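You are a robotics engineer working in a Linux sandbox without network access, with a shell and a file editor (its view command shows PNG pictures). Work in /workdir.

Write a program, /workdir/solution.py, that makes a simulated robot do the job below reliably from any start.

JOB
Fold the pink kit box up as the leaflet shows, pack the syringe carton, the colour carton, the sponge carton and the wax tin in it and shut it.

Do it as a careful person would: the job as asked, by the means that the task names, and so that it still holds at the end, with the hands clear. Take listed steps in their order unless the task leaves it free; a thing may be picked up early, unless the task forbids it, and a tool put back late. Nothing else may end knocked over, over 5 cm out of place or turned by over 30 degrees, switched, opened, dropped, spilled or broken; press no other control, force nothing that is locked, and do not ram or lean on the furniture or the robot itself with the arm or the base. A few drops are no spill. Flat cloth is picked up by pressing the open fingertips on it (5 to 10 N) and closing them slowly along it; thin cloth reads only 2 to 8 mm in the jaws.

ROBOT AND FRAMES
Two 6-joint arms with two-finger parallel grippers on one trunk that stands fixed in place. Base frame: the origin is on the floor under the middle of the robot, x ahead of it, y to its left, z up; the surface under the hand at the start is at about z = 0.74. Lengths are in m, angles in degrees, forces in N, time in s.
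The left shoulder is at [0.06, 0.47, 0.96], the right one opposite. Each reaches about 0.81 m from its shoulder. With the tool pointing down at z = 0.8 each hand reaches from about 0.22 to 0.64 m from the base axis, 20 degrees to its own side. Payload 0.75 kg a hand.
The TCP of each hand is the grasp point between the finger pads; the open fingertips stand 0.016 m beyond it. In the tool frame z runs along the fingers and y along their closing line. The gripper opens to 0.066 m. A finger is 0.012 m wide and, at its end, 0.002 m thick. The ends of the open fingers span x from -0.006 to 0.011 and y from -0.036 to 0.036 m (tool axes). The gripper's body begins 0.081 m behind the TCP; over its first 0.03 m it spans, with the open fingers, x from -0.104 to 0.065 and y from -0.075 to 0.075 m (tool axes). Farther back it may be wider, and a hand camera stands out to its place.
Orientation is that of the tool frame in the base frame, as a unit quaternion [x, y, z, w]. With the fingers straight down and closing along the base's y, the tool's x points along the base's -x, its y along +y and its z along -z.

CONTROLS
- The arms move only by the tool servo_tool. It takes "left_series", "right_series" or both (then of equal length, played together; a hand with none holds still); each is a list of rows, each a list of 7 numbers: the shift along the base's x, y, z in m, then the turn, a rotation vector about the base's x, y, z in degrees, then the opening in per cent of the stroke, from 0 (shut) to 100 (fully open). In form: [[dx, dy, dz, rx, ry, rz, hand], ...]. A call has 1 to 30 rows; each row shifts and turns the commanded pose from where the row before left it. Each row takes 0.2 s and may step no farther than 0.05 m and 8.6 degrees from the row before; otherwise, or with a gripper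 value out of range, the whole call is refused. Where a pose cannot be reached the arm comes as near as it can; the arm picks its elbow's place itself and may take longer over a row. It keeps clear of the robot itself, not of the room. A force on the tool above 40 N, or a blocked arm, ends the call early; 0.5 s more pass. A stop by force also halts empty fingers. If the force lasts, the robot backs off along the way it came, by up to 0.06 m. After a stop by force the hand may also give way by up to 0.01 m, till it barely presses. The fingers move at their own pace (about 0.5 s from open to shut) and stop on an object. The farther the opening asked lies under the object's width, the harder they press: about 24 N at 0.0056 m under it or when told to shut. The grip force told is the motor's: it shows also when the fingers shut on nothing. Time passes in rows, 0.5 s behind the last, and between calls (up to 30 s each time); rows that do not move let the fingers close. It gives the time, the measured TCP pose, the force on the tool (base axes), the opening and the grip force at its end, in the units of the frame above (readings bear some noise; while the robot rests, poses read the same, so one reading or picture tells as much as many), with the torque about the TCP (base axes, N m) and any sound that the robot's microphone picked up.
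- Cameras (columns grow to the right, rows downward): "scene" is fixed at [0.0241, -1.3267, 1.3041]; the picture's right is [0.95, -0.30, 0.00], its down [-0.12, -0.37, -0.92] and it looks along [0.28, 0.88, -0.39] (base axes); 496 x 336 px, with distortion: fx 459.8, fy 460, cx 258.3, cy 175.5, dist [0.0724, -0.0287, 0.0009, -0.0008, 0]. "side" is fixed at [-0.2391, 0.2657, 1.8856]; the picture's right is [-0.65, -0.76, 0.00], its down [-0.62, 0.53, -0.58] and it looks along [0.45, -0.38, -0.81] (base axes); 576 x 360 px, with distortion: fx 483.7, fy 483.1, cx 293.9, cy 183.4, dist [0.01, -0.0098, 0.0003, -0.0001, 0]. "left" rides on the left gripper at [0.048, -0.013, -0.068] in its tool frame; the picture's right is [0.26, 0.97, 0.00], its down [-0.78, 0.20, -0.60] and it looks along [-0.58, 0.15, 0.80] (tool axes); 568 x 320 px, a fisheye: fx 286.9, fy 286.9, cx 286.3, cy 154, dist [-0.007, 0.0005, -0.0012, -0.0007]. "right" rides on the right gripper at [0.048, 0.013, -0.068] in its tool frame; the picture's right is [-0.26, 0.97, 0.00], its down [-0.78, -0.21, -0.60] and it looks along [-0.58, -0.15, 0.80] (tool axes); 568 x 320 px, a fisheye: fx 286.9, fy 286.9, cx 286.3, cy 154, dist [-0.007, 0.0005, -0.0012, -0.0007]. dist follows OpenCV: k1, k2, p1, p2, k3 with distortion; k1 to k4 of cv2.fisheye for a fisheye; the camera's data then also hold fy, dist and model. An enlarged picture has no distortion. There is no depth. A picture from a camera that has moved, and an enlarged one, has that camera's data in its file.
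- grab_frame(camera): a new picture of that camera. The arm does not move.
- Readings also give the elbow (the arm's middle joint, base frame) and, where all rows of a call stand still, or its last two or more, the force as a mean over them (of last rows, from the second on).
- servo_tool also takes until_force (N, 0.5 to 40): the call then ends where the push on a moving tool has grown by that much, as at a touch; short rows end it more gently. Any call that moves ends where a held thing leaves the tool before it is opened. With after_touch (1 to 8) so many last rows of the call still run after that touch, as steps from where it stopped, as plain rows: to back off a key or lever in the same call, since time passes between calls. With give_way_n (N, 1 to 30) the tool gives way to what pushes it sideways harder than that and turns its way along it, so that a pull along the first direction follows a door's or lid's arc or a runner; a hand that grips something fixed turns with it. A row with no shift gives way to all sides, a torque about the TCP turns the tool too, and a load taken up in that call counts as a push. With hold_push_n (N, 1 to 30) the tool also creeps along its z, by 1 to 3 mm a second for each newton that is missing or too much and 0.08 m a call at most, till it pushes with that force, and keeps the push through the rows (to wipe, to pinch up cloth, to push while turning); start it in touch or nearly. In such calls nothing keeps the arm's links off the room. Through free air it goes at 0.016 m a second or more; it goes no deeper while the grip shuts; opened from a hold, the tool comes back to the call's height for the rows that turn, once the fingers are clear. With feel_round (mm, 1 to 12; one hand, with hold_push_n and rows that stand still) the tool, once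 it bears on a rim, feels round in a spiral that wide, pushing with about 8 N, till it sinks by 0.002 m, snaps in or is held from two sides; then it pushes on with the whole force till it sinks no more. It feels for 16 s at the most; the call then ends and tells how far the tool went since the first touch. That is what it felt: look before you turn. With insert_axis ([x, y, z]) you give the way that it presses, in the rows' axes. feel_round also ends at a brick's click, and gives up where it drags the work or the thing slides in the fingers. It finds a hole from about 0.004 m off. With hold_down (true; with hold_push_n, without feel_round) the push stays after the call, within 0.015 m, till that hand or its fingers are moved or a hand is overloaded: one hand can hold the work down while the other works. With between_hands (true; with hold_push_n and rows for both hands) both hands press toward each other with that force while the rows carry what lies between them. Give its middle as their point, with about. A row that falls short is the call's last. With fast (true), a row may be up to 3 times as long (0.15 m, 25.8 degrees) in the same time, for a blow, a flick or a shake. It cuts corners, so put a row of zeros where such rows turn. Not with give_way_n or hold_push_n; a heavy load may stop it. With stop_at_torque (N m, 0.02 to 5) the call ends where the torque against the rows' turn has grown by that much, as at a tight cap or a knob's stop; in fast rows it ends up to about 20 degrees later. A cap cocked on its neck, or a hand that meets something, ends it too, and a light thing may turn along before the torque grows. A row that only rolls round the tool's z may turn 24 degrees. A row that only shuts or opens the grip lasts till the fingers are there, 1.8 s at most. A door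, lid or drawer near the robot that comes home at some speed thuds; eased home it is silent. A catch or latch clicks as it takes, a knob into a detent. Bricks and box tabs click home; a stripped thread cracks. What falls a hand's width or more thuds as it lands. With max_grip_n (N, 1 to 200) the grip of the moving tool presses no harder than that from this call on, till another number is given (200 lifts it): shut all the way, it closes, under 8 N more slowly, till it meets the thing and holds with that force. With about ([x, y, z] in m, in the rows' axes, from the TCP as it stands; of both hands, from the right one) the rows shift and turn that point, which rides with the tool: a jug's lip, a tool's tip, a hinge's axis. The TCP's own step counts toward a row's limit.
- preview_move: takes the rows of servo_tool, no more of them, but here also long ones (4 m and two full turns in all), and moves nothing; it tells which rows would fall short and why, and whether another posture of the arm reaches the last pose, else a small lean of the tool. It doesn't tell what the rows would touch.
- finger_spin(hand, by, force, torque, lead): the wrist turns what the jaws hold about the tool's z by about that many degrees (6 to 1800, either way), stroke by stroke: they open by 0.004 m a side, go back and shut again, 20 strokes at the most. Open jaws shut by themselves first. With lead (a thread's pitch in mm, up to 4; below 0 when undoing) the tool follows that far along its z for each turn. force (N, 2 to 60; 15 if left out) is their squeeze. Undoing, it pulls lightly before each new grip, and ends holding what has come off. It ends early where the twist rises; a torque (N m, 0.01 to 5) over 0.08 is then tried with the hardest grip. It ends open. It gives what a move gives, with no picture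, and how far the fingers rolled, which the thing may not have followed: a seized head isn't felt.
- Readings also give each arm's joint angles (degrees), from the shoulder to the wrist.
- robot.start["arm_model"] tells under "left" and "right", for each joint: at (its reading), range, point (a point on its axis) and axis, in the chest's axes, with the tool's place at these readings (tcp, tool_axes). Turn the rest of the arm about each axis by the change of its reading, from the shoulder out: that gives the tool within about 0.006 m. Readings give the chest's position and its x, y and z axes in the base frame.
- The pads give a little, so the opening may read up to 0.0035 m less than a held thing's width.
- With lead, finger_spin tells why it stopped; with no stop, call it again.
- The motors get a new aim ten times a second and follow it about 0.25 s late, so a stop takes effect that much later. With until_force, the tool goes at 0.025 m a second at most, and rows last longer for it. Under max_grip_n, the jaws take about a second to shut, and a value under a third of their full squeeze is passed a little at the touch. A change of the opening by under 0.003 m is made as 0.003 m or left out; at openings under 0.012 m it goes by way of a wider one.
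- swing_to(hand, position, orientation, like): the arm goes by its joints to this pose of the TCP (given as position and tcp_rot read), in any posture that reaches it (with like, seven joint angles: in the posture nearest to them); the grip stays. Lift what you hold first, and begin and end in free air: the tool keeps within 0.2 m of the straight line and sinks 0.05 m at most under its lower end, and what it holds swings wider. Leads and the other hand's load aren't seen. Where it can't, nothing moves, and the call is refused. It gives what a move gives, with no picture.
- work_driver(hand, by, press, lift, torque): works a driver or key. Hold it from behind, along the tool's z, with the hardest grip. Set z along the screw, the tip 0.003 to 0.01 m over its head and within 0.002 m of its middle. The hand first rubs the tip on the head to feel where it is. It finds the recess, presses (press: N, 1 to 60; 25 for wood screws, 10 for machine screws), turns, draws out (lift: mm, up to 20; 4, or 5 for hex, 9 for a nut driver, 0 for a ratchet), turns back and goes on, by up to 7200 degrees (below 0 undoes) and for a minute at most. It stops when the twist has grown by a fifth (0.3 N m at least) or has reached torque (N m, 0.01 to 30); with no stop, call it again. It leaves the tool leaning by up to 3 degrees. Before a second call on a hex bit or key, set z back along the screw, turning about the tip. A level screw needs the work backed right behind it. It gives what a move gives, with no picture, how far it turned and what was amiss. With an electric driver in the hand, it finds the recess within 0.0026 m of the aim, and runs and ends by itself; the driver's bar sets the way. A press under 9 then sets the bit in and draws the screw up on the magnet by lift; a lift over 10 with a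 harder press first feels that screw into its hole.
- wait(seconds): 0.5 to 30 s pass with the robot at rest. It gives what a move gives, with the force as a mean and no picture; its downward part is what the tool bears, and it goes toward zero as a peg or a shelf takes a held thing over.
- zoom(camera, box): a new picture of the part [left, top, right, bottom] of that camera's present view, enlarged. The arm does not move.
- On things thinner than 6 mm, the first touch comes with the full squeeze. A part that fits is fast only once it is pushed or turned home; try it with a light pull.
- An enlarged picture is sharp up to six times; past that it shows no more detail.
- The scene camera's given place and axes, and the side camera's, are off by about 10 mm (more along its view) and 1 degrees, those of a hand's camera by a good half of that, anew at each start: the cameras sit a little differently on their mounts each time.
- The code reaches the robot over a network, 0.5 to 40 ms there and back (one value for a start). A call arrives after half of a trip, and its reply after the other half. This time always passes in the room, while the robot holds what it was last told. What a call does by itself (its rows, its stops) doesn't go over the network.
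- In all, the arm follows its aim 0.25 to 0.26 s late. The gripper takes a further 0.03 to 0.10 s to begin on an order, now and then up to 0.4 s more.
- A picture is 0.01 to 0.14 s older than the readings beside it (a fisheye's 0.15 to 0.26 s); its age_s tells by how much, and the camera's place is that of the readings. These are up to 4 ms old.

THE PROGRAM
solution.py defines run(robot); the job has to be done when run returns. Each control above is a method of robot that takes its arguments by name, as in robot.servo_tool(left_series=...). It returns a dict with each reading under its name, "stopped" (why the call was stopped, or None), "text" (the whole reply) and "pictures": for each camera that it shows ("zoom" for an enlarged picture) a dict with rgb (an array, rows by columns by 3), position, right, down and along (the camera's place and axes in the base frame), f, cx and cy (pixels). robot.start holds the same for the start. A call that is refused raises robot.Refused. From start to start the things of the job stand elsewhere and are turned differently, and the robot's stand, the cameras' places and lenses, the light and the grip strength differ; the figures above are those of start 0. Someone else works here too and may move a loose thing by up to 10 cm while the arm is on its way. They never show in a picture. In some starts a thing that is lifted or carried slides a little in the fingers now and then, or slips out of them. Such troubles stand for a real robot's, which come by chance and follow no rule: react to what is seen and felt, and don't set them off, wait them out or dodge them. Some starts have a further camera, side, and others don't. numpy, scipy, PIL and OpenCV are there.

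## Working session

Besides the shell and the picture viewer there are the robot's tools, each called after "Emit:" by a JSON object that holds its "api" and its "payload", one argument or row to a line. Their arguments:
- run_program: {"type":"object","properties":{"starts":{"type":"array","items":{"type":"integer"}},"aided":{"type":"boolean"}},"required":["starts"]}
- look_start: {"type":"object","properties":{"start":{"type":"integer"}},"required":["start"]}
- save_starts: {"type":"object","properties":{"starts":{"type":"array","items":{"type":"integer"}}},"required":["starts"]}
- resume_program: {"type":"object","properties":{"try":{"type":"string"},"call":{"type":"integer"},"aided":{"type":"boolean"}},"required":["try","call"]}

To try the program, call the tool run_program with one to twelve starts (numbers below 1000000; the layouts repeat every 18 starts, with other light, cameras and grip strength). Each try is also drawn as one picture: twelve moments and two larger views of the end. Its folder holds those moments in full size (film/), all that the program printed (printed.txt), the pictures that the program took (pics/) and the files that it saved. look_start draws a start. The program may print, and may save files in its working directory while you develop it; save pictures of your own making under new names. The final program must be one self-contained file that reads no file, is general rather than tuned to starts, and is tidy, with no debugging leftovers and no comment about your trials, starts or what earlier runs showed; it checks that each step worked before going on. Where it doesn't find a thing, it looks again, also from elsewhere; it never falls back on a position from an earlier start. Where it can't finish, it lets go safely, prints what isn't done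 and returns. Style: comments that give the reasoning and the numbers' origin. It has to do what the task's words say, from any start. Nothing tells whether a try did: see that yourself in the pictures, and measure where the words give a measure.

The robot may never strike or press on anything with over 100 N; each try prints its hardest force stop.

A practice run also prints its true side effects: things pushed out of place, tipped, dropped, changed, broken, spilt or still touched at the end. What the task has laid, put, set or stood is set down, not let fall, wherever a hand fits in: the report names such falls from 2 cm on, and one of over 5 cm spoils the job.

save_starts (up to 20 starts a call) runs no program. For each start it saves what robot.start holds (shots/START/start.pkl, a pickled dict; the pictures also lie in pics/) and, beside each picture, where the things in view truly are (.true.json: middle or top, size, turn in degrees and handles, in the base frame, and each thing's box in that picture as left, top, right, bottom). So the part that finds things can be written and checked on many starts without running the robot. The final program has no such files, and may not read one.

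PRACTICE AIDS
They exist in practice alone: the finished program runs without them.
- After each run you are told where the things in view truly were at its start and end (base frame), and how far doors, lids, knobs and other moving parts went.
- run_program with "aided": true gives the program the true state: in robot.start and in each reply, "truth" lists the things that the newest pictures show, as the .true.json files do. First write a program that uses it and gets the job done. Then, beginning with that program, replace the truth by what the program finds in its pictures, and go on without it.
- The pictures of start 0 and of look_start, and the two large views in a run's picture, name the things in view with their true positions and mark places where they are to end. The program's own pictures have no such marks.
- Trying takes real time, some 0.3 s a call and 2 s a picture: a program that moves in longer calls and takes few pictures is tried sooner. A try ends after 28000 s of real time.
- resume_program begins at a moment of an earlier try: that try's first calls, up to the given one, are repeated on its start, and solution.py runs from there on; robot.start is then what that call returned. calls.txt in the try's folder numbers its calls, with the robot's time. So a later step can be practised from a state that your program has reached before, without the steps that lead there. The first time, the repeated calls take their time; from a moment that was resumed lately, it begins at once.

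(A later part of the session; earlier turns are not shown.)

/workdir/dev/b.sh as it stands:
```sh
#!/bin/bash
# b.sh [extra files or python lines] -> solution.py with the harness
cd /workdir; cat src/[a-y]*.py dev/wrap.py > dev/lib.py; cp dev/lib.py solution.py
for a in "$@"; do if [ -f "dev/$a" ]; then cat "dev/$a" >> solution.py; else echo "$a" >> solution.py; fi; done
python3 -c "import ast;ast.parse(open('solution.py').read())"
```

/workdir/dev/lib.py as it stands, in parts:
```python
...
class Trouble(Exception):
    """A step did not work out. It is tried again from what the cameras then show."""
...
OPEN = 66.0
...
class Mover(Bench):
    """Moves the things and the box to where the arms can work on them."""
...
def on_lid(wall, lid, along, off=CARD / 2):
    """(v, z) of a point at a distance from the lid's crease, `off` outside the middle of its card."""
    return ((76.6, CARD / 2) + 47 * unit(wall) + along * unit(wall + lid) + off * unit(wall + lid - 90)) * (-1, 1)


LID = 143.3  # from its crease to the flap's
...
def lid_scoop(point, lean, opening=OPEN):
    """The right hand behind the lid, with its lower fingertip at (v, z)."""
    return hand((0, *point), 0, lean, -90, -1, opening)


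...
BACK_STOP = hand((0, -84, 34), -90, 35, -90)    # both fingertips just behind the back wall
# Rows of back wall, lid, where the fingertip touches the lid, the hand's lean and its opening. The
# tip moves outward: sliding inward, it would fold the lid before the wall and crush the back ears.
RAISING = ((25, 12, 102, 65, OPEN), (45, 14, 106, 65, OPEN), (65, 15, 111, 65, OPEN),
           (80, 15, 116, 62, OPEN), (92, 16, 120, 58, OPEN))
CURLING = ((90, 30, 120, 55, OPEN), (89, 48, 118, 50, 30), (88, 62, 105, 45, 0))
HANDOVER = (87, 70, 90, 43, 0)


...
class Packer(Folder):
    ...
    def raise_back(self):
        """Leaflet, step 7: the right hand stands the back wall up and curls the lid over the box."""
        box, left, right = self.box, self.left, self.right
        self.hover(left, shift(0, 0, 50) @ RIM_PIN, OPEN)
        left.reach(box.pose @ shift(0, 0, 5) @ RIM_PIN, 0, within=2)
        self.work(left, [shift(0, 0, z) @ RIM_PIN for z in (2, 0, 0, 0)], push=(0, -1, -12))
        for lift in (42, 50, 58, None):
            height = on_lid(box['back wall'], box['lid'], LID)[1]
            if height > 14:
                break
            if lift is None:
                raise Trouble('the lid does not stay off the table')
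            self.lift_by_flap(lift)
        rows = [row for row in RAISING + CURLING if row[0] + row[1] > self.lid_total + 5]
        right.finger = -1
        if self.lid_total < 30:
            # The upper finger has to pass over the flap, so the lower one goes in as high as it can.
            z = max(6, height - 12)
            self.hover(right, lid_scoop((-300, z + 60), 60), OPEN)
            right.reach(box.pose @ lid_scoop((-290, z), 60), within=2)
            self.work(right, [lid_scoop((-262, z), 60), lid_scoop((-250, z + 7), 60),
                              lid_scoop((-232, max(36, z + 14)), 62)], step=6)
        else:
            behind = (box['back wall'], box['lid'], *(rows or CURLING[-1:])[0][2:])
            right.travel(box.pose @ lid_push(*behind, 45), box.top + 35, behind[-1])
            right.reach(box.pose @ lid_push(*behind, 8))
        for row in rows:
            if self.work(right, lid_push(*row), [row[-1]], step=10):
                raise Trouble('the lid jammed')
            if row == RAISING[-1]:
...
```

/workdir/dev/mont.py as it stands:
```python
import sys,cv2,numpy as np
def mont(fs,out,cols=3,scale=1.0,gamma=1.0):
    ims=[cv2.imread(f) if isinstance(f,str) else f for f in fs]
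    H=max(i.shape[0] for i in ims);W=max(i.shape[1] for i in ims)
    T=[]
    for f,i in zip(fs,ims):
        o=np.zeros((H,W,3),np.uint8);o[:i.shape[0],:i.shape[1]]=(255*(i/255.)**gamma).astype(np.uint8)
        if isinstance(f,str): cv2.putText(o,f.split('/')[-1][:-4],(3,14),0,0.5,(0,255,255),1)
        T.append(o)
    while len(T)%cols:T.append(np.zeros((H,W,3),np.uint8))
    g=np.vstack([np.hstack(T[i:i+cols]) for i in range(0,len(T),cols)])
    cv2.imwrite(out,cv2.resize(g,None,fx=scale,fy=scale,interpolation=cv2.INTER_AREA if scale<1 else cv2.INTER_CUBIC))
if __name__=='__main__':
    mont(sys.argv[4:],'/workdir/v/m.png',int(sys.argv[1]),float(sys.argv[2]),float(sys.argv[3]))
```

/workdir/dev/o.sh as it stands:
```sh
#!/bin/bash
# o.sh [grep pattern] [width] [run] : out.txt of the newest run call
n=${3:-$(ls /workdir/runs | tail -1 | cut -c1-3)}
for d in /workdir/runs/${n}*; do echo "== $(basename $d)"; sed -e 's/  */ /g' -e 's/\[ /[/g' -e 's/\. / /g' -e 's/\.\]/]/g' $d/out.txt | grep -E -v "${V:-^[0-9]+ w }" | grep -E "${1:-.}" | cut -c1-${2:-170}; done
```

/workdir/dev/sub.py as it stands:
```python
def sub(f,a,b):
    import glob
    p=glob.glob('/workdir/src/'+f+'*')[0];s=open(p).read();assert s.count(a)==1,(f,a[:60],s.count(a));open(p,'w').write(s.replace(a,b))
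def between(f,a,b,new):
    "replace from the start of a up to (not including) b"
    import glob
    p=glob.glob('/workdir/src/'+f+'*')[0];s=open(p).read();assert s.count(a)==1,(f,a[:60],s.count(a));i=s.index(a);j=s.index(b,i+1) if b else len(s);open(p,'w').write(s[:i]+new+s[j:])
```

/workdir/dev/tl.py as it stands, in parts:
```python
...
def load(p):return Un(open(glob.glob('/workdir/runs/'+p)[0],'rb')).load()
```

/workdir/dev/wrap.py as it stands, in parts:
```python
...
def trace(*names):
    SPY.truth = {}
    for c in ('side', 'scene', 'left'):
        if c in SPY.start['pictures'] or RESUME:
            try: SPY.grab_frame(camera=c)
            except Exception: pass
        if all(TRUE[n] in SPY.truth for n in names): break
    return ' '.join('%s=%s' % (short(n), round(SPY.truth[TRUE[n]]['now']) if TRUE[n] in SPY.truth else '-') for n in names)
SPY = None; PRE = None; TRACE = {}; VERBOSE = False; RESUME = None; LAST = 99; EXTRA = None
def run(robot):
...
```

```bash
cd /workdir/dev; V=xxx ./o.sh
```

```text
== 070_start4
861 STEP 8 shut_lid t=2080 cpu=0
863 see l ok 194/0.83 [350 27 0] err [-2.3 -4.9 0.3] fw=93(89) ffe=83(90)?16 fbe=93(91)?4 nbe=91(92)?22
868 w l tip [0 75 50] miss [0 0 0] F [0 1 15] w 0.0 G 22 bw=0 lid=- flap=59
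870 see r ok 90/0.78 [348 27 0] err [-4.1 -5.2 0.1] fw=93(90) ffe=83(90)?16 nfe=86(90) nbe=91(-)?22
877 w r tip [0 -222 137] miss [0 3 5] F [-2 -2 -1] w 2.2 G 10 bw=- lid=14 flap=63
882 w r tip [1 -257 86] miss [-1 -1 -1] F [2 3 -2] w 2.2 G 10 bw=- lid=4 flap=59
886 see r ok 175/0.88 [350 28 0] err [-1.7 -2.9 0 ] fw=93(90) bw=7(-) lid=1(-1)?3 ffe=83(-)?16 nfe=86(90) nbe=93(92)?18
888 see r ok 248/0.89 [350 29 0] err [-1.9 -1.8 0.3] fw=93(90) lid=2(-1) ffe=83(-)?16 nfe=86(90) nbe=93(-)?18
895 w r tip [1 -232 38] miss [-1 0 -2] F [-2 0 -2] w 65.9 G 0 bw=- lid=2 flap=59
899 w r tip [1 -206 82] miss [-1 4 0] F [0 -1 -4] w 65.9 G 0 bw=- lid=9 flap=59
903 w r tip [0 -168 123] miss [0 2 3] F [0 0 -3] w 65.9 G 0 bw=- lid=11 flap=59
907 w r tip [1 -124 147] miss [-1 6 6] F [-1 -3 -2] w 66.2 G 0 bw=- lid=0 flap=57
911 w r tip [8 -92 149] miss [-8 15 15] F [-6 -14 5] w 66.2 G 1 bw=- lid=-13 flap=55
913 w r tip [-3 -40 153] miss [3 0 11] F [-2 -1 0] w 65.9 G 0 bw=75 lid=4 flap=55
916 w r tip [1 -22 143] miss [-1 3 10] F [-2 -3 0] w 65.9 G 0 bw=72 lid=4 flap=57
918 w r tip [6 -5 114] miss [-6 10 14] F [-1 -9 1] w 36.3 G 29 bw=42 lid=0 flap=79
920 w r tip [6 -6 82] miss [-6 6 9] F [-2 -5 3] w 34.0 G 29 bw=29 lid=2 flap=95
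925 w r tip [2 -14 66] miss [-2 5 7] F [0 1 2] w 34.0 G 28 bw=25 lid=0 flap=103
927 see l FAIL 13/0.11 [350 29 0] err [-8.9 -219.8 0.3] bw=87(25) lid=70(-0)?5 flap=59(103)?5 ffe=83(-)?16 fbe=93(88)?4 nbe=93(89)?18
927 EXC Traceback (most recent call last):
 File "solution.py", line 2250, in run
 job.attempt(step) if hasattr(job, 'attempt') else step()
 ~~~~^^
 File "solution.py", line 2117, in shut_lid
 self.tuck_flap()
 ~~~~~~~~~~~~~~^^
 File "solution.py", line 2091, in tuck_flap
 raise Trouble('the lid does not stand over the box')
<run_path>.Trouble: the lid does not stand over the box
```

```bash
cd /workdir; ls runs/070_start4/pics | tail -42 | tr '\n' ' '; cat src/b_blank.py | sed -n 1,60p
```

```text
963_side.json 963_side.png 964_scene.json 964_scene.png 965_left.json 965_left.png 967_side.json 967_side.png 968_scene.json 968_scene.png 969_left.json 969_left.png 971_side.json 971_side.png 972_scene.json 972_scene.png 973_left.json 973_left.png 975_side.json 975_side.png 976_scene.json 976_scene.png 977_left.json 977_left.png 979_side.json 979_side.png 980_scene.json 980_scene.png 981_left.json 981_left.png 983_side.json 983_side.png 986_side.json 986_side.png 988_side.json 988_side.png 990_side.json 990_side.png 995_side.json 995_side.png 997_left.json 997_left.png # --------------------------------------------------------------------------------------- the blank

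CARD = 3.0  # thickness; the creases hinge at half of it


def _mirrored(points):
    points = np.array(points, float)
    return np.r_[points, (points * (-1, 1))[::-1]]


def _panels():
    """name -> (parent, point on its crease, direction away from the parent, outline).

    The numbers are the die-cut shape of the kit box, measured on pictures of the flat blank.
    """
    panels = {
        'base': (None, None, None, _mirrored([(91.6, 76.6), (91.6, -76.6)])),
        'front wall': ('base', (0, 76.6), (0, 1), _mirrored([(92.7, 123.7), (92.7, 81.5), (91.6, 76.6)])),
        'wall top': ('front wall', (0, 123.7), (0, 1), _mirrored([(88.3, 130.4), (88.7, 123.7)])),
        'inner wall': ('wall top', (0, 130.4), (0, 1), _mirrored(
            [(33, 174.4), (34.5, 177.4), (65.9, 177.4), (67.3, 174.4), (85.4, 174.4), (88.3, 130.4)])),
        'back wall': ('base', (0, -76.6), (0, -1), _mirrored([(91.6, -76.6), (91.6, -123.6)])),
        'lid': ('back wall', (0, -123.6), (0, -1), _mirrored([(87.9, -123.6), (87.9, -266.9)])),
        'flap': ('lid', (0, -266.9), (0, -1), _mirrored([(82.3, -266.9), (70.9, -304.4)]))}
    for end, s in (('far ', 1), ('near ', -1)):
        for name, parent, at, away, outline in (
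                ('side', 'base', (91.6, 0), (1, 0),
                 [(91.6, 73.3), (138.3, 73.3), (138.3, -73.3), (91.6, -73.3)]),
                ('front ear', end + 'side', (115, 73.3), (0, 1),
                 [(94.6, 73.3), (94.6, 132.3), (126.2, 132.3), (136.4, 112.5), (136.4, 73.3)]),
                ('back ear', end + 'side', (115, -73.3), (0, -1),
                 [(94.6, -73.3), (94.6, -126.6), (126.7, -126.6), (136.5, -106.4), (136.5, -73.3)]),
                ('wing', 'lid', (87, -195), (1, 0),
                 [(87.9, -128.8), (95, -130.4), (103.9, -136.3), (114.9, -149.8), (126.4, -171.3),
                  (126.4, -243.8), (87.9, -258.9)])):
            panels[end + name] = (parent, *(np.array(a, float) * (s, 1) for a in (at, away, outline)))
    return panels


PANELS = _panels()
NAMES = list(PANELS)    # parents come before their children; angles are arrays in this order
INDEX = {name: i for i, name in enumerate(NAMES)}
PARENT = np.array([0] + [INDEX[PANELS[n][0]] for n in NAMES[1:]])
PIVOT = np.array([(0, 0, 0)] + [(*PANELS[n][1], CARD / 2) for n in NAMES[1:]])
AWAY = np.array([(0, 0, 0)] + [(*PANELS[n][2], 0) for n in NAMES[1:]], float)
AXIS = np.cross(AWAY, Z)
CORNERS = [np.c_[PANELS[n][3], np.full(len(PANELS[n][3]), CARD / 2)] for n in NAMES]
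# CARRIES[i, j]: folding crease i moves panel j.
CARRIES = np.linalg.matrix_power(np.eye(len(NAMES)) + np.eye(len(NAMES))[:, PARENT], 3) > 0
CARRIES[0] = False


def _flat_map():
    """Which panel covers each quarter millimetre of the flat blank (-1: none)."""
    cover = np.full((1300, 2200), -1, np.int8)
    for i, corners in enumerate(CORNERS):
        cv2.fillPoly(cover, [np.round((corners[:, 1::-1] + (330, 160)) * 4).astype(np.int32)], i)
    return cover
```

```bash
cd /workdir; P=runs/070_start4/pics; python3 dev/mont.py 3 0.8 1 $P/971_side.png $P/975_side.png $P/979_side.png $P/972_scene.png $P/976_scene.png $P/980_scene.png && python3 - <<'E'
import json
for n in (967,971,975,979,983):
    import glob
    d=json.load(open('/workdir/runs/070_start4/pics/%d_side.json'%n)); print(n,list(d.keys()))
E
```

```text
967 ['position', 'right', 'down', 'along', 'f', 'cx', 'cy', 'fy', 'dist', 'model', 'age_s']
971 ['position', 'right', 'down', 'along', 'f', 'cx', 'cy', 'fy', 'dist', 'model', 'age_s']
975 ['position', 'right', 'down', 'along', 'f', 'cx', 'cy', 'fy', 'dist', 'model', 'age_s']
979 ['position', 'right', 'down', 'along', 'f', 'cx', 'cy', 'fy', 'dist', 'model', 'age_s']
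983 ['position', 'right', 'down', 'along', 'f', 'cx', 'cy', 'fy', 'dist', 'model', 'age_s']
```

View /workdir/v/m.png

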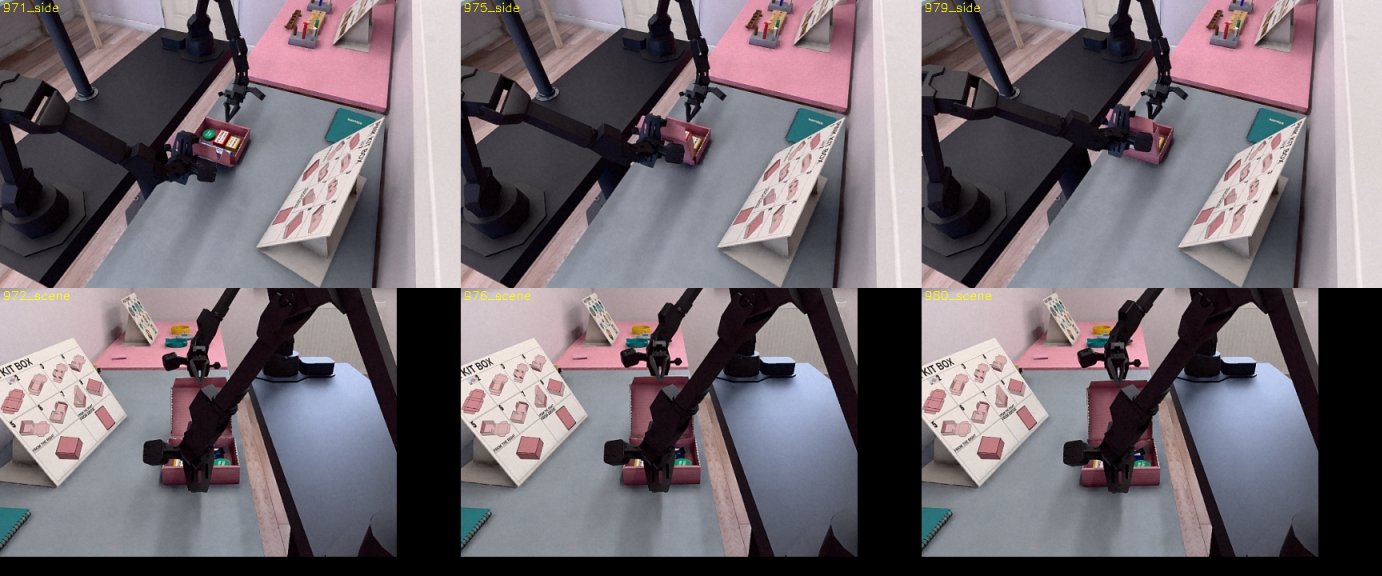

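```bash
cd /workdir; python3 - <<'E'
import cv2,numpy as np
P='runs/070_start4/pics/'
def c(n,b,s):
    im=cv2.imread(P+n+'.png')[b[1]:b[3],b[0]:b[2]]
    im=(255*(im/255.)**0.7).astype(np.uint8)
    im=cv2.resize(im,(420,380),interpolation=cv2.INTER_CUBIC);cv2.putText(im,n,(4,14),0,0.5,(0,255,255));return im
r1=np.hstack([c('%d_scene'%n,(190,110,350,255),3) for n in (972,976,980)])
r2=np.hstack([c('%d_left'%n,(130,0,470,300),3) for n in (973,977,981)])
cv2.imwrite('v/m.png',np.vstack([r1,r2]))
E
```

```text
(no output)
```

View /workdir/v/m.png

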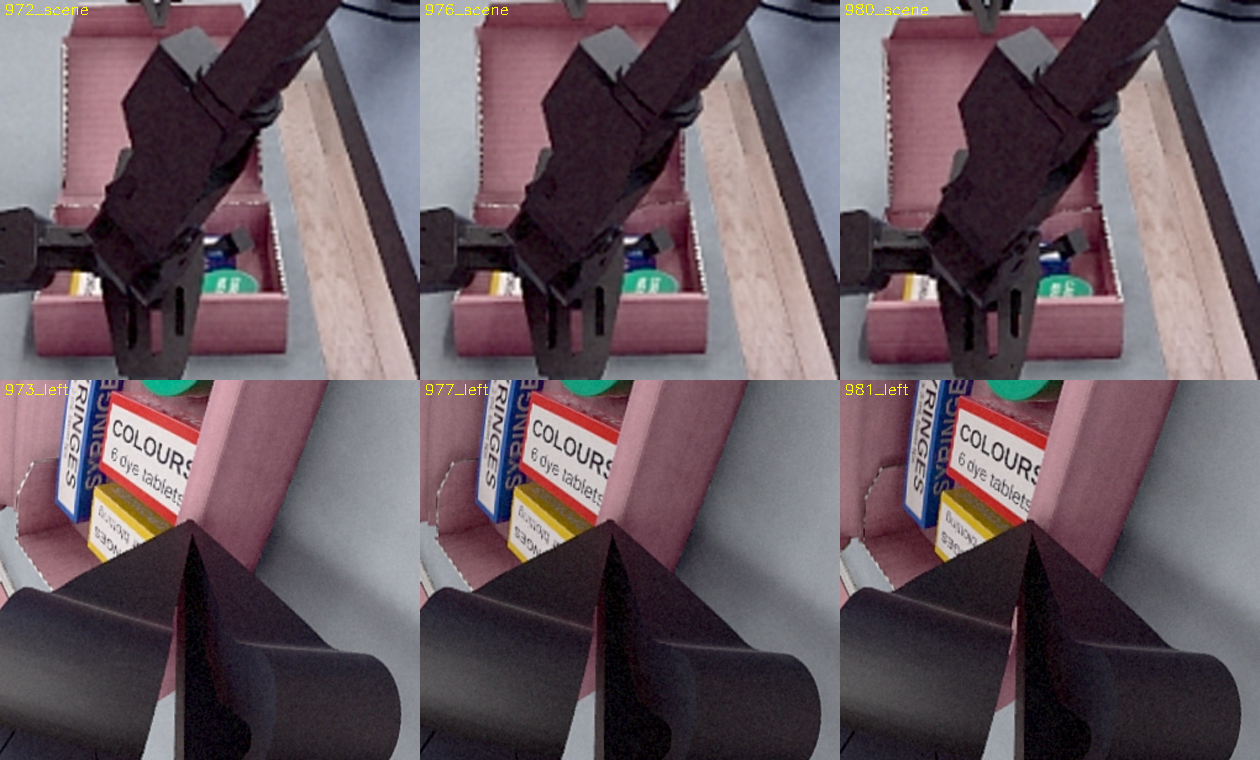

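```bash
cd /workdir/dev; sed -i "s/for c in ('side', 'scene', 'left'):/for c in TRCAM:/; s/^SPY = None; PRE/TRCAM = ('side', 'scene', 'left'); SPY = None; PRE/" wrap.py; cat > x1.py <<'E'
TRCAM=('right','side')
TRACE={k:('back wall','lid','flap','near back ear','near wing') for k in ('raise_back',)}
RESUME='/workdir/runs/069_start4/s8.pkl'
RAISING=((25, 12, 102, 65, OPEN), (45, 14, 106, 65, OPEN), (55, 14, 108, 65, OPEN), (65, 15, 111, 65, OPEN), (72, 15, 113, 64, OPEN),(80, 15, 116, 62, OPEN))
CURLING=()
def _stop(s,*a): raise Trouble('x')
Mover.lift_off=_stop
E
./b.sh x1.py
```

```text
(no output)
```

Emit:
{"api": "resume_program", "payload": {
  "try": "069_start4",
  "call": 861,
  "aided": true
}}

```text
start 4: the program ran to its end; ended at 2150 s after 43 calls; force stops 0; side effects: kit box roll is still touched; kit box lid is still touched; kit box flap is still touched; picture: runs/071_start4/film.png
truly, at the start (base frame, m): pink kit box middle [0.4, -0.085, 0.741], turned 175.0 degrees; syringe carton middle [0.437, 0.173, 0.749], turned -162.0 degrees; pink kit box inside top [0.4, -0.087, 0.743], turned 175.0 degrees; colour carton middle [0.324, 0.275, 0.749], turned -94.0 degrees; sponge carton middle [0.541, 0.097, 0.749], turned -90.0 degrees; wax tin middle [0.625, 0.196, 0.749], turned 97.0 degrees; pink kit box right side middle [0.285, -0.075, 0.741], turned to 0.0 degrees (shut 90.0, open 0.0); pink kit box right back ear middle [0.277, -0.174, 0.741], turned to 0.0 degrees (shut 90.0, open 0.0); pink kit box back wall middle [0.391, -0.185, 0.741], turned to -0.0 degrees (shut 90.0, open 0.0); pink kit box front wall middle [0.409, 0.014, 0.741], turned to -0.0 degrees (shut 90.0, open 0.0); pink kit box right front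 ear middle [0.295, 0.027, 0.741], turned to -0.0 degrees (shut 90.0, open 0.0); pink kit box wall top middle [0.412, 0.041, 0.741], turned to -0.0 degrees (shut 90.0, open 0.0); pink kit box left side middle [0.515, -0.096, 0.741], turned to 0.0 degrees (shut 90.0, open 0.0); pink kit box inner wall middle [0.414, 0.068, 0.741], turned to 0.0 degrees (shut 90.0, open 0.0); pink kit box right lid wing middle [0.278, -0.274, 0.741], turned to 0.0 degrees (shut 90.0, open 0.0); pink kit box lid middle [0.383, -0.28, 0.741], turned to 0.0 degrees (shut 90.0, open 0.0)
truly, at the end (base frame, m): pink kit box middle [0.355, 0.038, 0.741], turned -178.0 degrees; syringe carton middle [0.357, -0.007, 0.752], turned 1.0 degrees; pink kit box inside top [0.355, 0.037, 0.743], turned -178.0 degrees; colour carton middle [0.354, 0.059, 0.752], turned 91.0 degrees; sponge carton middle [0.405, 0.05, 0.752], turned -89.0 degrees; wax tin middle [0.302, 0.053, 0.752], turned 83.0 degrees; pink kit box wall top middle [0.353, 0.111, 0.789], turned to 87.8 degrees (shut 90.0, open 0.0); pink kit box lid flap middle [0.357, -0.048, 0.945], turned to 47.5 degrees (shut 90.0, open 0.0); pink kit box front wall middle [0.353, 0.115, 0.765], turned to 90.6 degrees (shut 90.0, open 0.0); pink kit box inner wall middle [0.353, 0.108, 0.765], turned to 91.8 degrees (shut 90.0, open 0.0); pink kit box lid middle [0.357, -0.049, 0.859], turned to -10.0 degrees (shut 90.0, open 0.0); pink kit box left lid wing middle [0.441, -0.03, 0.865], turned to 97.8 degrees (shut 90.0, open 0.0); pink kit box right lid wing middle [0.271, -0.034, 0.865], turned to 95.1 degrees (shut 90.0, open 0.0); pink kit box left side middle [0.446, 0.041, 0.765], turned to 91.0 degrees (shut 90.0, open 0.0); pink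 kit box right side middle [0.263, 0.036, 0.765], turned to 90.3 degrees (shut 90.0, open 0.0); pink kit box back wall middle [0.357, -0.038, 0.765], turned to 90.9 degrees (shut 90.0, open 0.0)
truly, parts that move: pink kit box right side turns from 90 (shut) to 0 (open) degrees: 0 at the start, 0 to 90.4 on the way, 90.3 at the end; pink kit box right back ear turns from 90 (shut) to 0 (open) degrees: 0 at the start, 0 to 91.7 on the way, 91.7 at the end; pink kit box back wall turns from 90 (shut) to 0 (open) degrees: -0 at the start, -0 to 90.9 on the way, 90.9 at the end; pink kit box front wall turns from 90 (shut) to 0 (open) degrees: -0 at the start, -0 to 90.6 on the way, 90.6 at the end; pink kit box right front ear turns from 90 (shut) to 0 (open) degrees: -0 at the start, -0 to 90 on the way, 90 at the end; pink kit box wall top turns from 90 (shut) to 0 (open) degrees: -0 at the start, -0 to 87.8 on the way, 87.8 at the end; pink kit box left side turns from 90 (shut) to 0 (open) degrees: 0 at the start, 0 to 91 on the way, 91 at the end; pink kit box inner wall turns from 90 (shut) to 0 (open) degrees: 0 at the start, 0 to 91.8 on the way, 91.8 at the end
```

```bash
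cd /workdir/dev; V=xxx ./o.sh ' w '; P=$(ls -d ../runs/071*)/pics; F=$(ls $P/*_right.png | tail -6); python3 mont.py 3 0.8 0.7 $F
```

```text
== 071_start4
867 w l tip [0 75 50] miss [0 0 0] F [0 2 13] w 0.0 G 22 bw=0 lid=- flap=59 nbe=92 nw=-
873 w r tip [0 -222 138] miss [0 3 4] F [-2 -3 0] w 2.2 G 10 lift_by_flap
875 w r tip [1 -257 86] miss [-1 -2 -1] F [3 2 -2] w 2.2 G 10 lift_by_flap
885 w r tip [0 -234 37] miss [0 2 -1] F [-1 -2 -1] w 65.9 G 0 bw=- lid=2 flap=59 nbe=- nw=95
888 w r tip [2 -204 83] miss [-2 2 -1] F [0 -1 -1] w 65.9 G 0 bw=- lid=9 flap=59 nbe=- nw=95
891 w r tip [2 -169 123] miss [-2 3 2] F [1 0 -3] w 65.9 G 0 bw=44 lid=11 flap=59 nbe=- nw=95
894 w r tip [2 -147 137] miss [-2 3 3] F [0 0 -3] w 65.9 G 0 bw=54 lid=11 flap=59 nbe=- nw=95
897 w r tip [2 -123 149] miss [-2 5 4] F [-3 -4 0] w 66.2 G 1 bw=70 lid=2 flap=55 nbe=- nw=95
900 w r tip [2 -106 150] miss [-2 7 9] F [-4 -7 2] w 66.2 G 0 bw=85 lid=-8 flap=50 nbe=- nw=95
903 w r tip [6 -88 152] miss [-6 11 12] F [-4 -12 4] w 66.2 G 1 bw=91 lid=-10 flap=48 nbe=- nw=95
```

```bash
cd /workdir/dev; cat > /tmp/e.py <<'E'
from sub import *
between('i_',"# Rows of back wall, lid,","HANDOVER =","""# Rows of back wall, lid, where the fingertip touches the lid, the hand's lean and its opening. The
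# tip moves outward: sliding inward, it would fold the lid before the wall and crush the back ears.
# The lid's end and the flap lie between the jaws, and nearer than 110 mm they would jam there.
RAISING = ((12, 6, 121, 62, OPEN), (25, 12, 121, 65, OPEN), (45, 14, 122, 65, OPEN), (65, 15, 124, 65, OPEN),
           (80, 15, 126, 62, OPEN), (92, 16, 127, 58, OPEN))
CURLING = ((90, 30, 126, 55, OPEN), (89, 48, 120, 50, 30), (88, 62, 105, 45, 0))
""")
sub('i_',"""[lid_scoop((-262, z), 60), lid_scoop((-250, z + 7), 60),
                              lid_scoop((-232, max(36, z + 14)), 62)], step=6)""","""[lid_scoop((end + 3, z), 60), lid_scoop((end + 16, z + 7), 60)], step=6)""")
sub('i_',"height = on_lid(box['back wall'], box['lid'], LID)[1]","end, height = on_lid(box['back wall'], box['lid'], LID)")
E
PYTHONPATH=.:$PYTHONPATH python3 /tmp/e.py; cat > x1.py <<'E'
TRCAM=('right','side','left')
TRACE={k:('back wall','lid','flap') for k in ('raise_back','tuck_flap')}
RESUME='/workdir/runs/069_start4/s8.pkl'
E
./b.sh x1.py
```

```text
(no output)
```

Emit:
{"api": "resume_program", "payload": {
  "try": "069_start4",
  "call": 861,
  "aided": true
}}

```text
start 4: the program ran to its end; ended at 2237 s after 95 calls; force stops 0; side effects: none; picture: runs/072_start4/film.png
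truly, at the start (base frame, m): pink kit box middle [0.4, -0.085, 0.741], turned 175.0 degrees; syringe carton middle [0.437, 0.173, 0.749], turned -162.0 degrees; pink kit box inside top [0.4, -0.087, 0.743], turned 175.0 degrees; colour carton middle [0.324, 0.275, 0.749], turned -94.0 degrees; sponge carton middle [0.541, 0.097, 0.749], turned -90.0 degrees; wax tin middle [0.625, 0.196, 0.749], turned 97.0 degrees; pink kit box right side middle [0.285, -0.075, 0.741], turned to 0.0 degrees (shut 90.0, open 0.0); pink kit box right back ear middle [0.277, -0.174, 0.741], turned to 0.0 degrees (shut 90.0, open 0.0); pink kit box back wall middle [0.391, -0.185, 0.741], turned to -0.0 degrees (shut 90.0, open 0.0); pink kit box front wall middle [0.409, 0.014, 0.741], turned to -0.0 degrees (shut 90.0, open 0.0); pink kit box right front ear middle [0.295, 0.027, 0.741], turned to -0.0 degrees (shut 90.0, open 0.0); pink kit box wall top middle [0.412, 0.041, 0.741], turned to -0.0 degrees (shut 90.0, open 0.0); pink kit box left side middle [0.515, -0.096, 0.741], turned to 0.0 degrees (shut 90.0, open 0.0); pink kit box inner wall middle [0.414, 0.068, 0.741], turned to 0.0 degrees (shut 90.0, open 0.0); pink kit box right lid wing middle [0.278, -0.274, 0.741], turned to 0.0 degrees (shut 90.0, open 0.0); pink kit box lid middle [0.383, -0.28, 0.741], turned to 0.0 degrees (shut 90.0, open 0.0)
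truly, at the end (base frame, m): pink kit box middle [0.355, 0.041, 0.741], turned -180.0 degrees; pink kit box inside top [0.355, 0.04, 0.743], turned -180.0 degrees; colour carton middle [0.355, 0.062, 0.752], turned 90.0 degrees; sponge carton middle [0.407, 0.052, 0.752], turned -91.0 degrees; pink kit box lid middle [0.355, 0.034, 0.786], turned to 94.3 degrees (shut 90.0, open 0.0); pink kit box right lid wing middle [0.27, 0.036, 0.768], turned to 94.7 degrees (shut 90.0, open 0.0); pink kit box wall top middle [0.355, 0.115, 0.789], turned to 87.3 degrees (shut 90.0, open 0.0); pink kit box right side middle [0.264, 0.041, 0.765], turned to 90.3 degrees (shut 90.0, open 0.0); pink kit box back wall middle [0.356, -0.036, 0.765], turned to 87.5 degrees (shut 90.0, open 0.0); pink kit box lid flap middle [0.355, 0.107, 0.765], turned to 85.4 degrees (shut 90.0, open 0.0); pink kit box inner wall middle [0.355, 0.111, 0.766], turned to 91.9 degrees (shut 90.0, open 0.0); pink kit box front wall middle [0.355, 0.118, 0.765], turned to 89.4 degrees (shut 90.0, open 0.0); pink kit box left back ear middle [0.42, -0.032, 0.764], turned to 89.5 degrees (shut 90.0, open 0.0); pink kit box left lid wing middle [0.44, 0.037, 0.768], turned to 97.4 degrees (shut 90.0, open 0.0); pink kit box left side middle [0.447, 0.042, 0.765], turned to 91.0 degrees (shut 90.0, open 0.0)
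truly, parts that move: pink kit box right side turns from 90 (shut) to 0 (open) degrees: 0 at the start, 0 to 90.4 on the way, 90.3 at the end; pink kit box right back ear turns from 90 (shut) to 0 (open) degrees: 0 at the start, 0 to 91.7 on the way, 89.4 at the end; pink kit box back wall turns from 90 (shut) to 0 (open) degrees: -0 at the start, -0 to 90.6 on the way, 87.5 at the end; pink kit box front wall turns from 90 (shut) to 0 (open) degrees: -0 at the start, -0 to 90.5 on the way, 89.4 at the end; pink kit box right front ear turns from 90 (shut) to 0 (open) degrees: -0 at the start, -0 to 90 on the way, 90 at the end; pink kit box wall top turns from 90 (shut) to 0 (open) degrees: -0 at the start, -0 to 87.5 on the way, 87.3 at the end; pink kit box left side turns from 90 (shut) to 0 (open) degrees: 0 at the start, 0 to 91 on the way, 91 at the end; pink kit box inner wall turns from 90 (shut) to 0 (open) degrees: 0 at the start, 0 to 91.9 on the way, 91.9 at the end
```

```bash
cd /workdir/dev; V=xxx ./o.sh
```

```text
== 072_start4
861 STEP 8 shut_lid t=2080 cpu=0
863 see l ok 195/0.83 [350 27 0] err [-2.3 -4.7 0.3] fw=93(89) ffe=83(90)?16 fbe=92(91) nbe=91(92)?22
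868 w l tip [-1 75 50] miss [1 0 0] F [1 2 15] w 0.0 G 22 bw=0 lid=- flap=59
870 see r ok 91/0.78 [349 28 0] err [-3.1 -4.3 0.1] fw=93(90) ffe=83(90)?16 nfe=86(90) nbe=91(-)?22
874 w r tip [0 -222 138] miss [0 3 4] F [-2 -2 0] w 2.2 G 10 lift_by_flap
876 w r tip [1 -258 86] miss [-1 -1 0] F [2 2 -1] w 2.2 G 10 lift_by_flap
880 see r ok 177/0.89 [350 28 0] err [-1.9 -2.6 0.1] fw=93(90) bw=7(-) lid=2(-1)?3 ffe=83(-)?16 nfe=86(90) nbe=94(92)?16
882 see r ok 260/0.91 [350 30 0] err [-1.6 -1.3 0.4] fw=93(90) lid=2(-1) ffe=83(-)?16 nfe=86(90) nbe=94(-)?16
889 w r tip [0 -250 24] miss [0 1 -1] F [0 -1 -1] w 65.9 G 0 bw=- lid=0 flap=59
893 w r tip [1 -240 49] miss [-2 2 -1] F [2 0 -2] w 65.9 G 0 bw=- lid=3 flap=59
897 w r tip [1 -218 93] miss [-1 1 0] F [1 -1 -2] w 65.9 G 0 bw=- lid=9 flap=59
901 w r tip [0 -177 137] miss [0 3 2] F [1 0 -3] w 65.9 G 0 bw=- lid=11 flap=59
905 w r tip [1 -123 161] miss [-1 3 5] F [-2 -2 1] w 65.9 G 0 bw=- lid=11 flap=59
907 w r tip [1 -79 166] miss [-2 4 8] F [-2 -2 0] w 65.9 G 0 bw=82 lid=11 flap=59
909 w r tip [2 -43 162] miss [-2 5 8] F [-2 -3 0] w 65.9 G 0 bw=91 lid=17 flap=59
912 w r tip [2 -20 151] miss [-2 5 8] F [-2 -3 2] w 65.9 G 0 bw=91 lid=29 flap=59
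914 w r tip [1 5 124] miss [-1 4 8] F [-1 -2 3] w 30.3 G 0 bw=91 lid=48 flap=59
916 w r tip [-2 9 95] miss [2 3 7] F [-1 -2 3] w 0.0 G 23 bw=91 lid=63 flap=59
921 w r tip [-1 1 80] miss [1 3 5] F [-1 1 2] w 0.0 G 23 bw=91 lid=69 flap=50
923 see l ok 85/0.75 [353 30 0] err [-2.3 -0.7 0.2] fw=93(89) bw=87(91) lid=71(69)?4 flap=55(50)?3 ffe=83(-)?16 nbe=94(92)?16
927 w l tip [-1 44 94] miss [1 -1 3] F [0 0 2] w 35.9 G 0 bw=91 lid=71 flap=56
933 w l tip [-1 34 93] miss [1 -2 3] F [-2 5 2] w 36.3 G 1 bw=88 lid=72 flap=74
935 w l tip [0 23 90] miss [0 0 2] F [-1 4 2] w 37.4 G 1 bw=85 lid=75 flap=94
937 w l tip [0 17 87] miss [0 0 2] F [-2 6 1] w 37.7 G 1 bw=85 lid=76 flap=111
939 w l tip [0 19 80] miss [0 1 1] F [-1 4 2] w 37.7 G 1 bw=86 lid=79 flap=113
941 w l tip [0 24 69] miss [0 -1 1] F [1 2 2] w 37.4 G 1 bw=86 lid=85 flap=108
943 w l tip [-3 38 65] miss [3 0 3] F [-2 1 2] w 55.9 G 0 bw=87 lid=85 flap=91
945 w l tip [-3 42 55] miss [3 -1 5] F [-1 2 2] w 55.9 G 1 bw=87 lid=90 flap=89
947 w l tip [-3 44 48] miss [3 -2 4] F [2 -2 0] w 55.9 G 1 bw=87 lid=93 flap=86
949 w l tip [-3 44 46] miss [3 -2 4] F [1 -3 0] w 55.9 G 0 bw=88 lid=94 flap=85
956 see l ok 262/0.89 [352 44 0] err [-2.5 2.7 0.1] fw=95(89) bw=81(88) lid=99(94) ffe=85(-)?12 fbe=92(90) nbe=91(89)?15
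956 END t=2237 cpu=5
```

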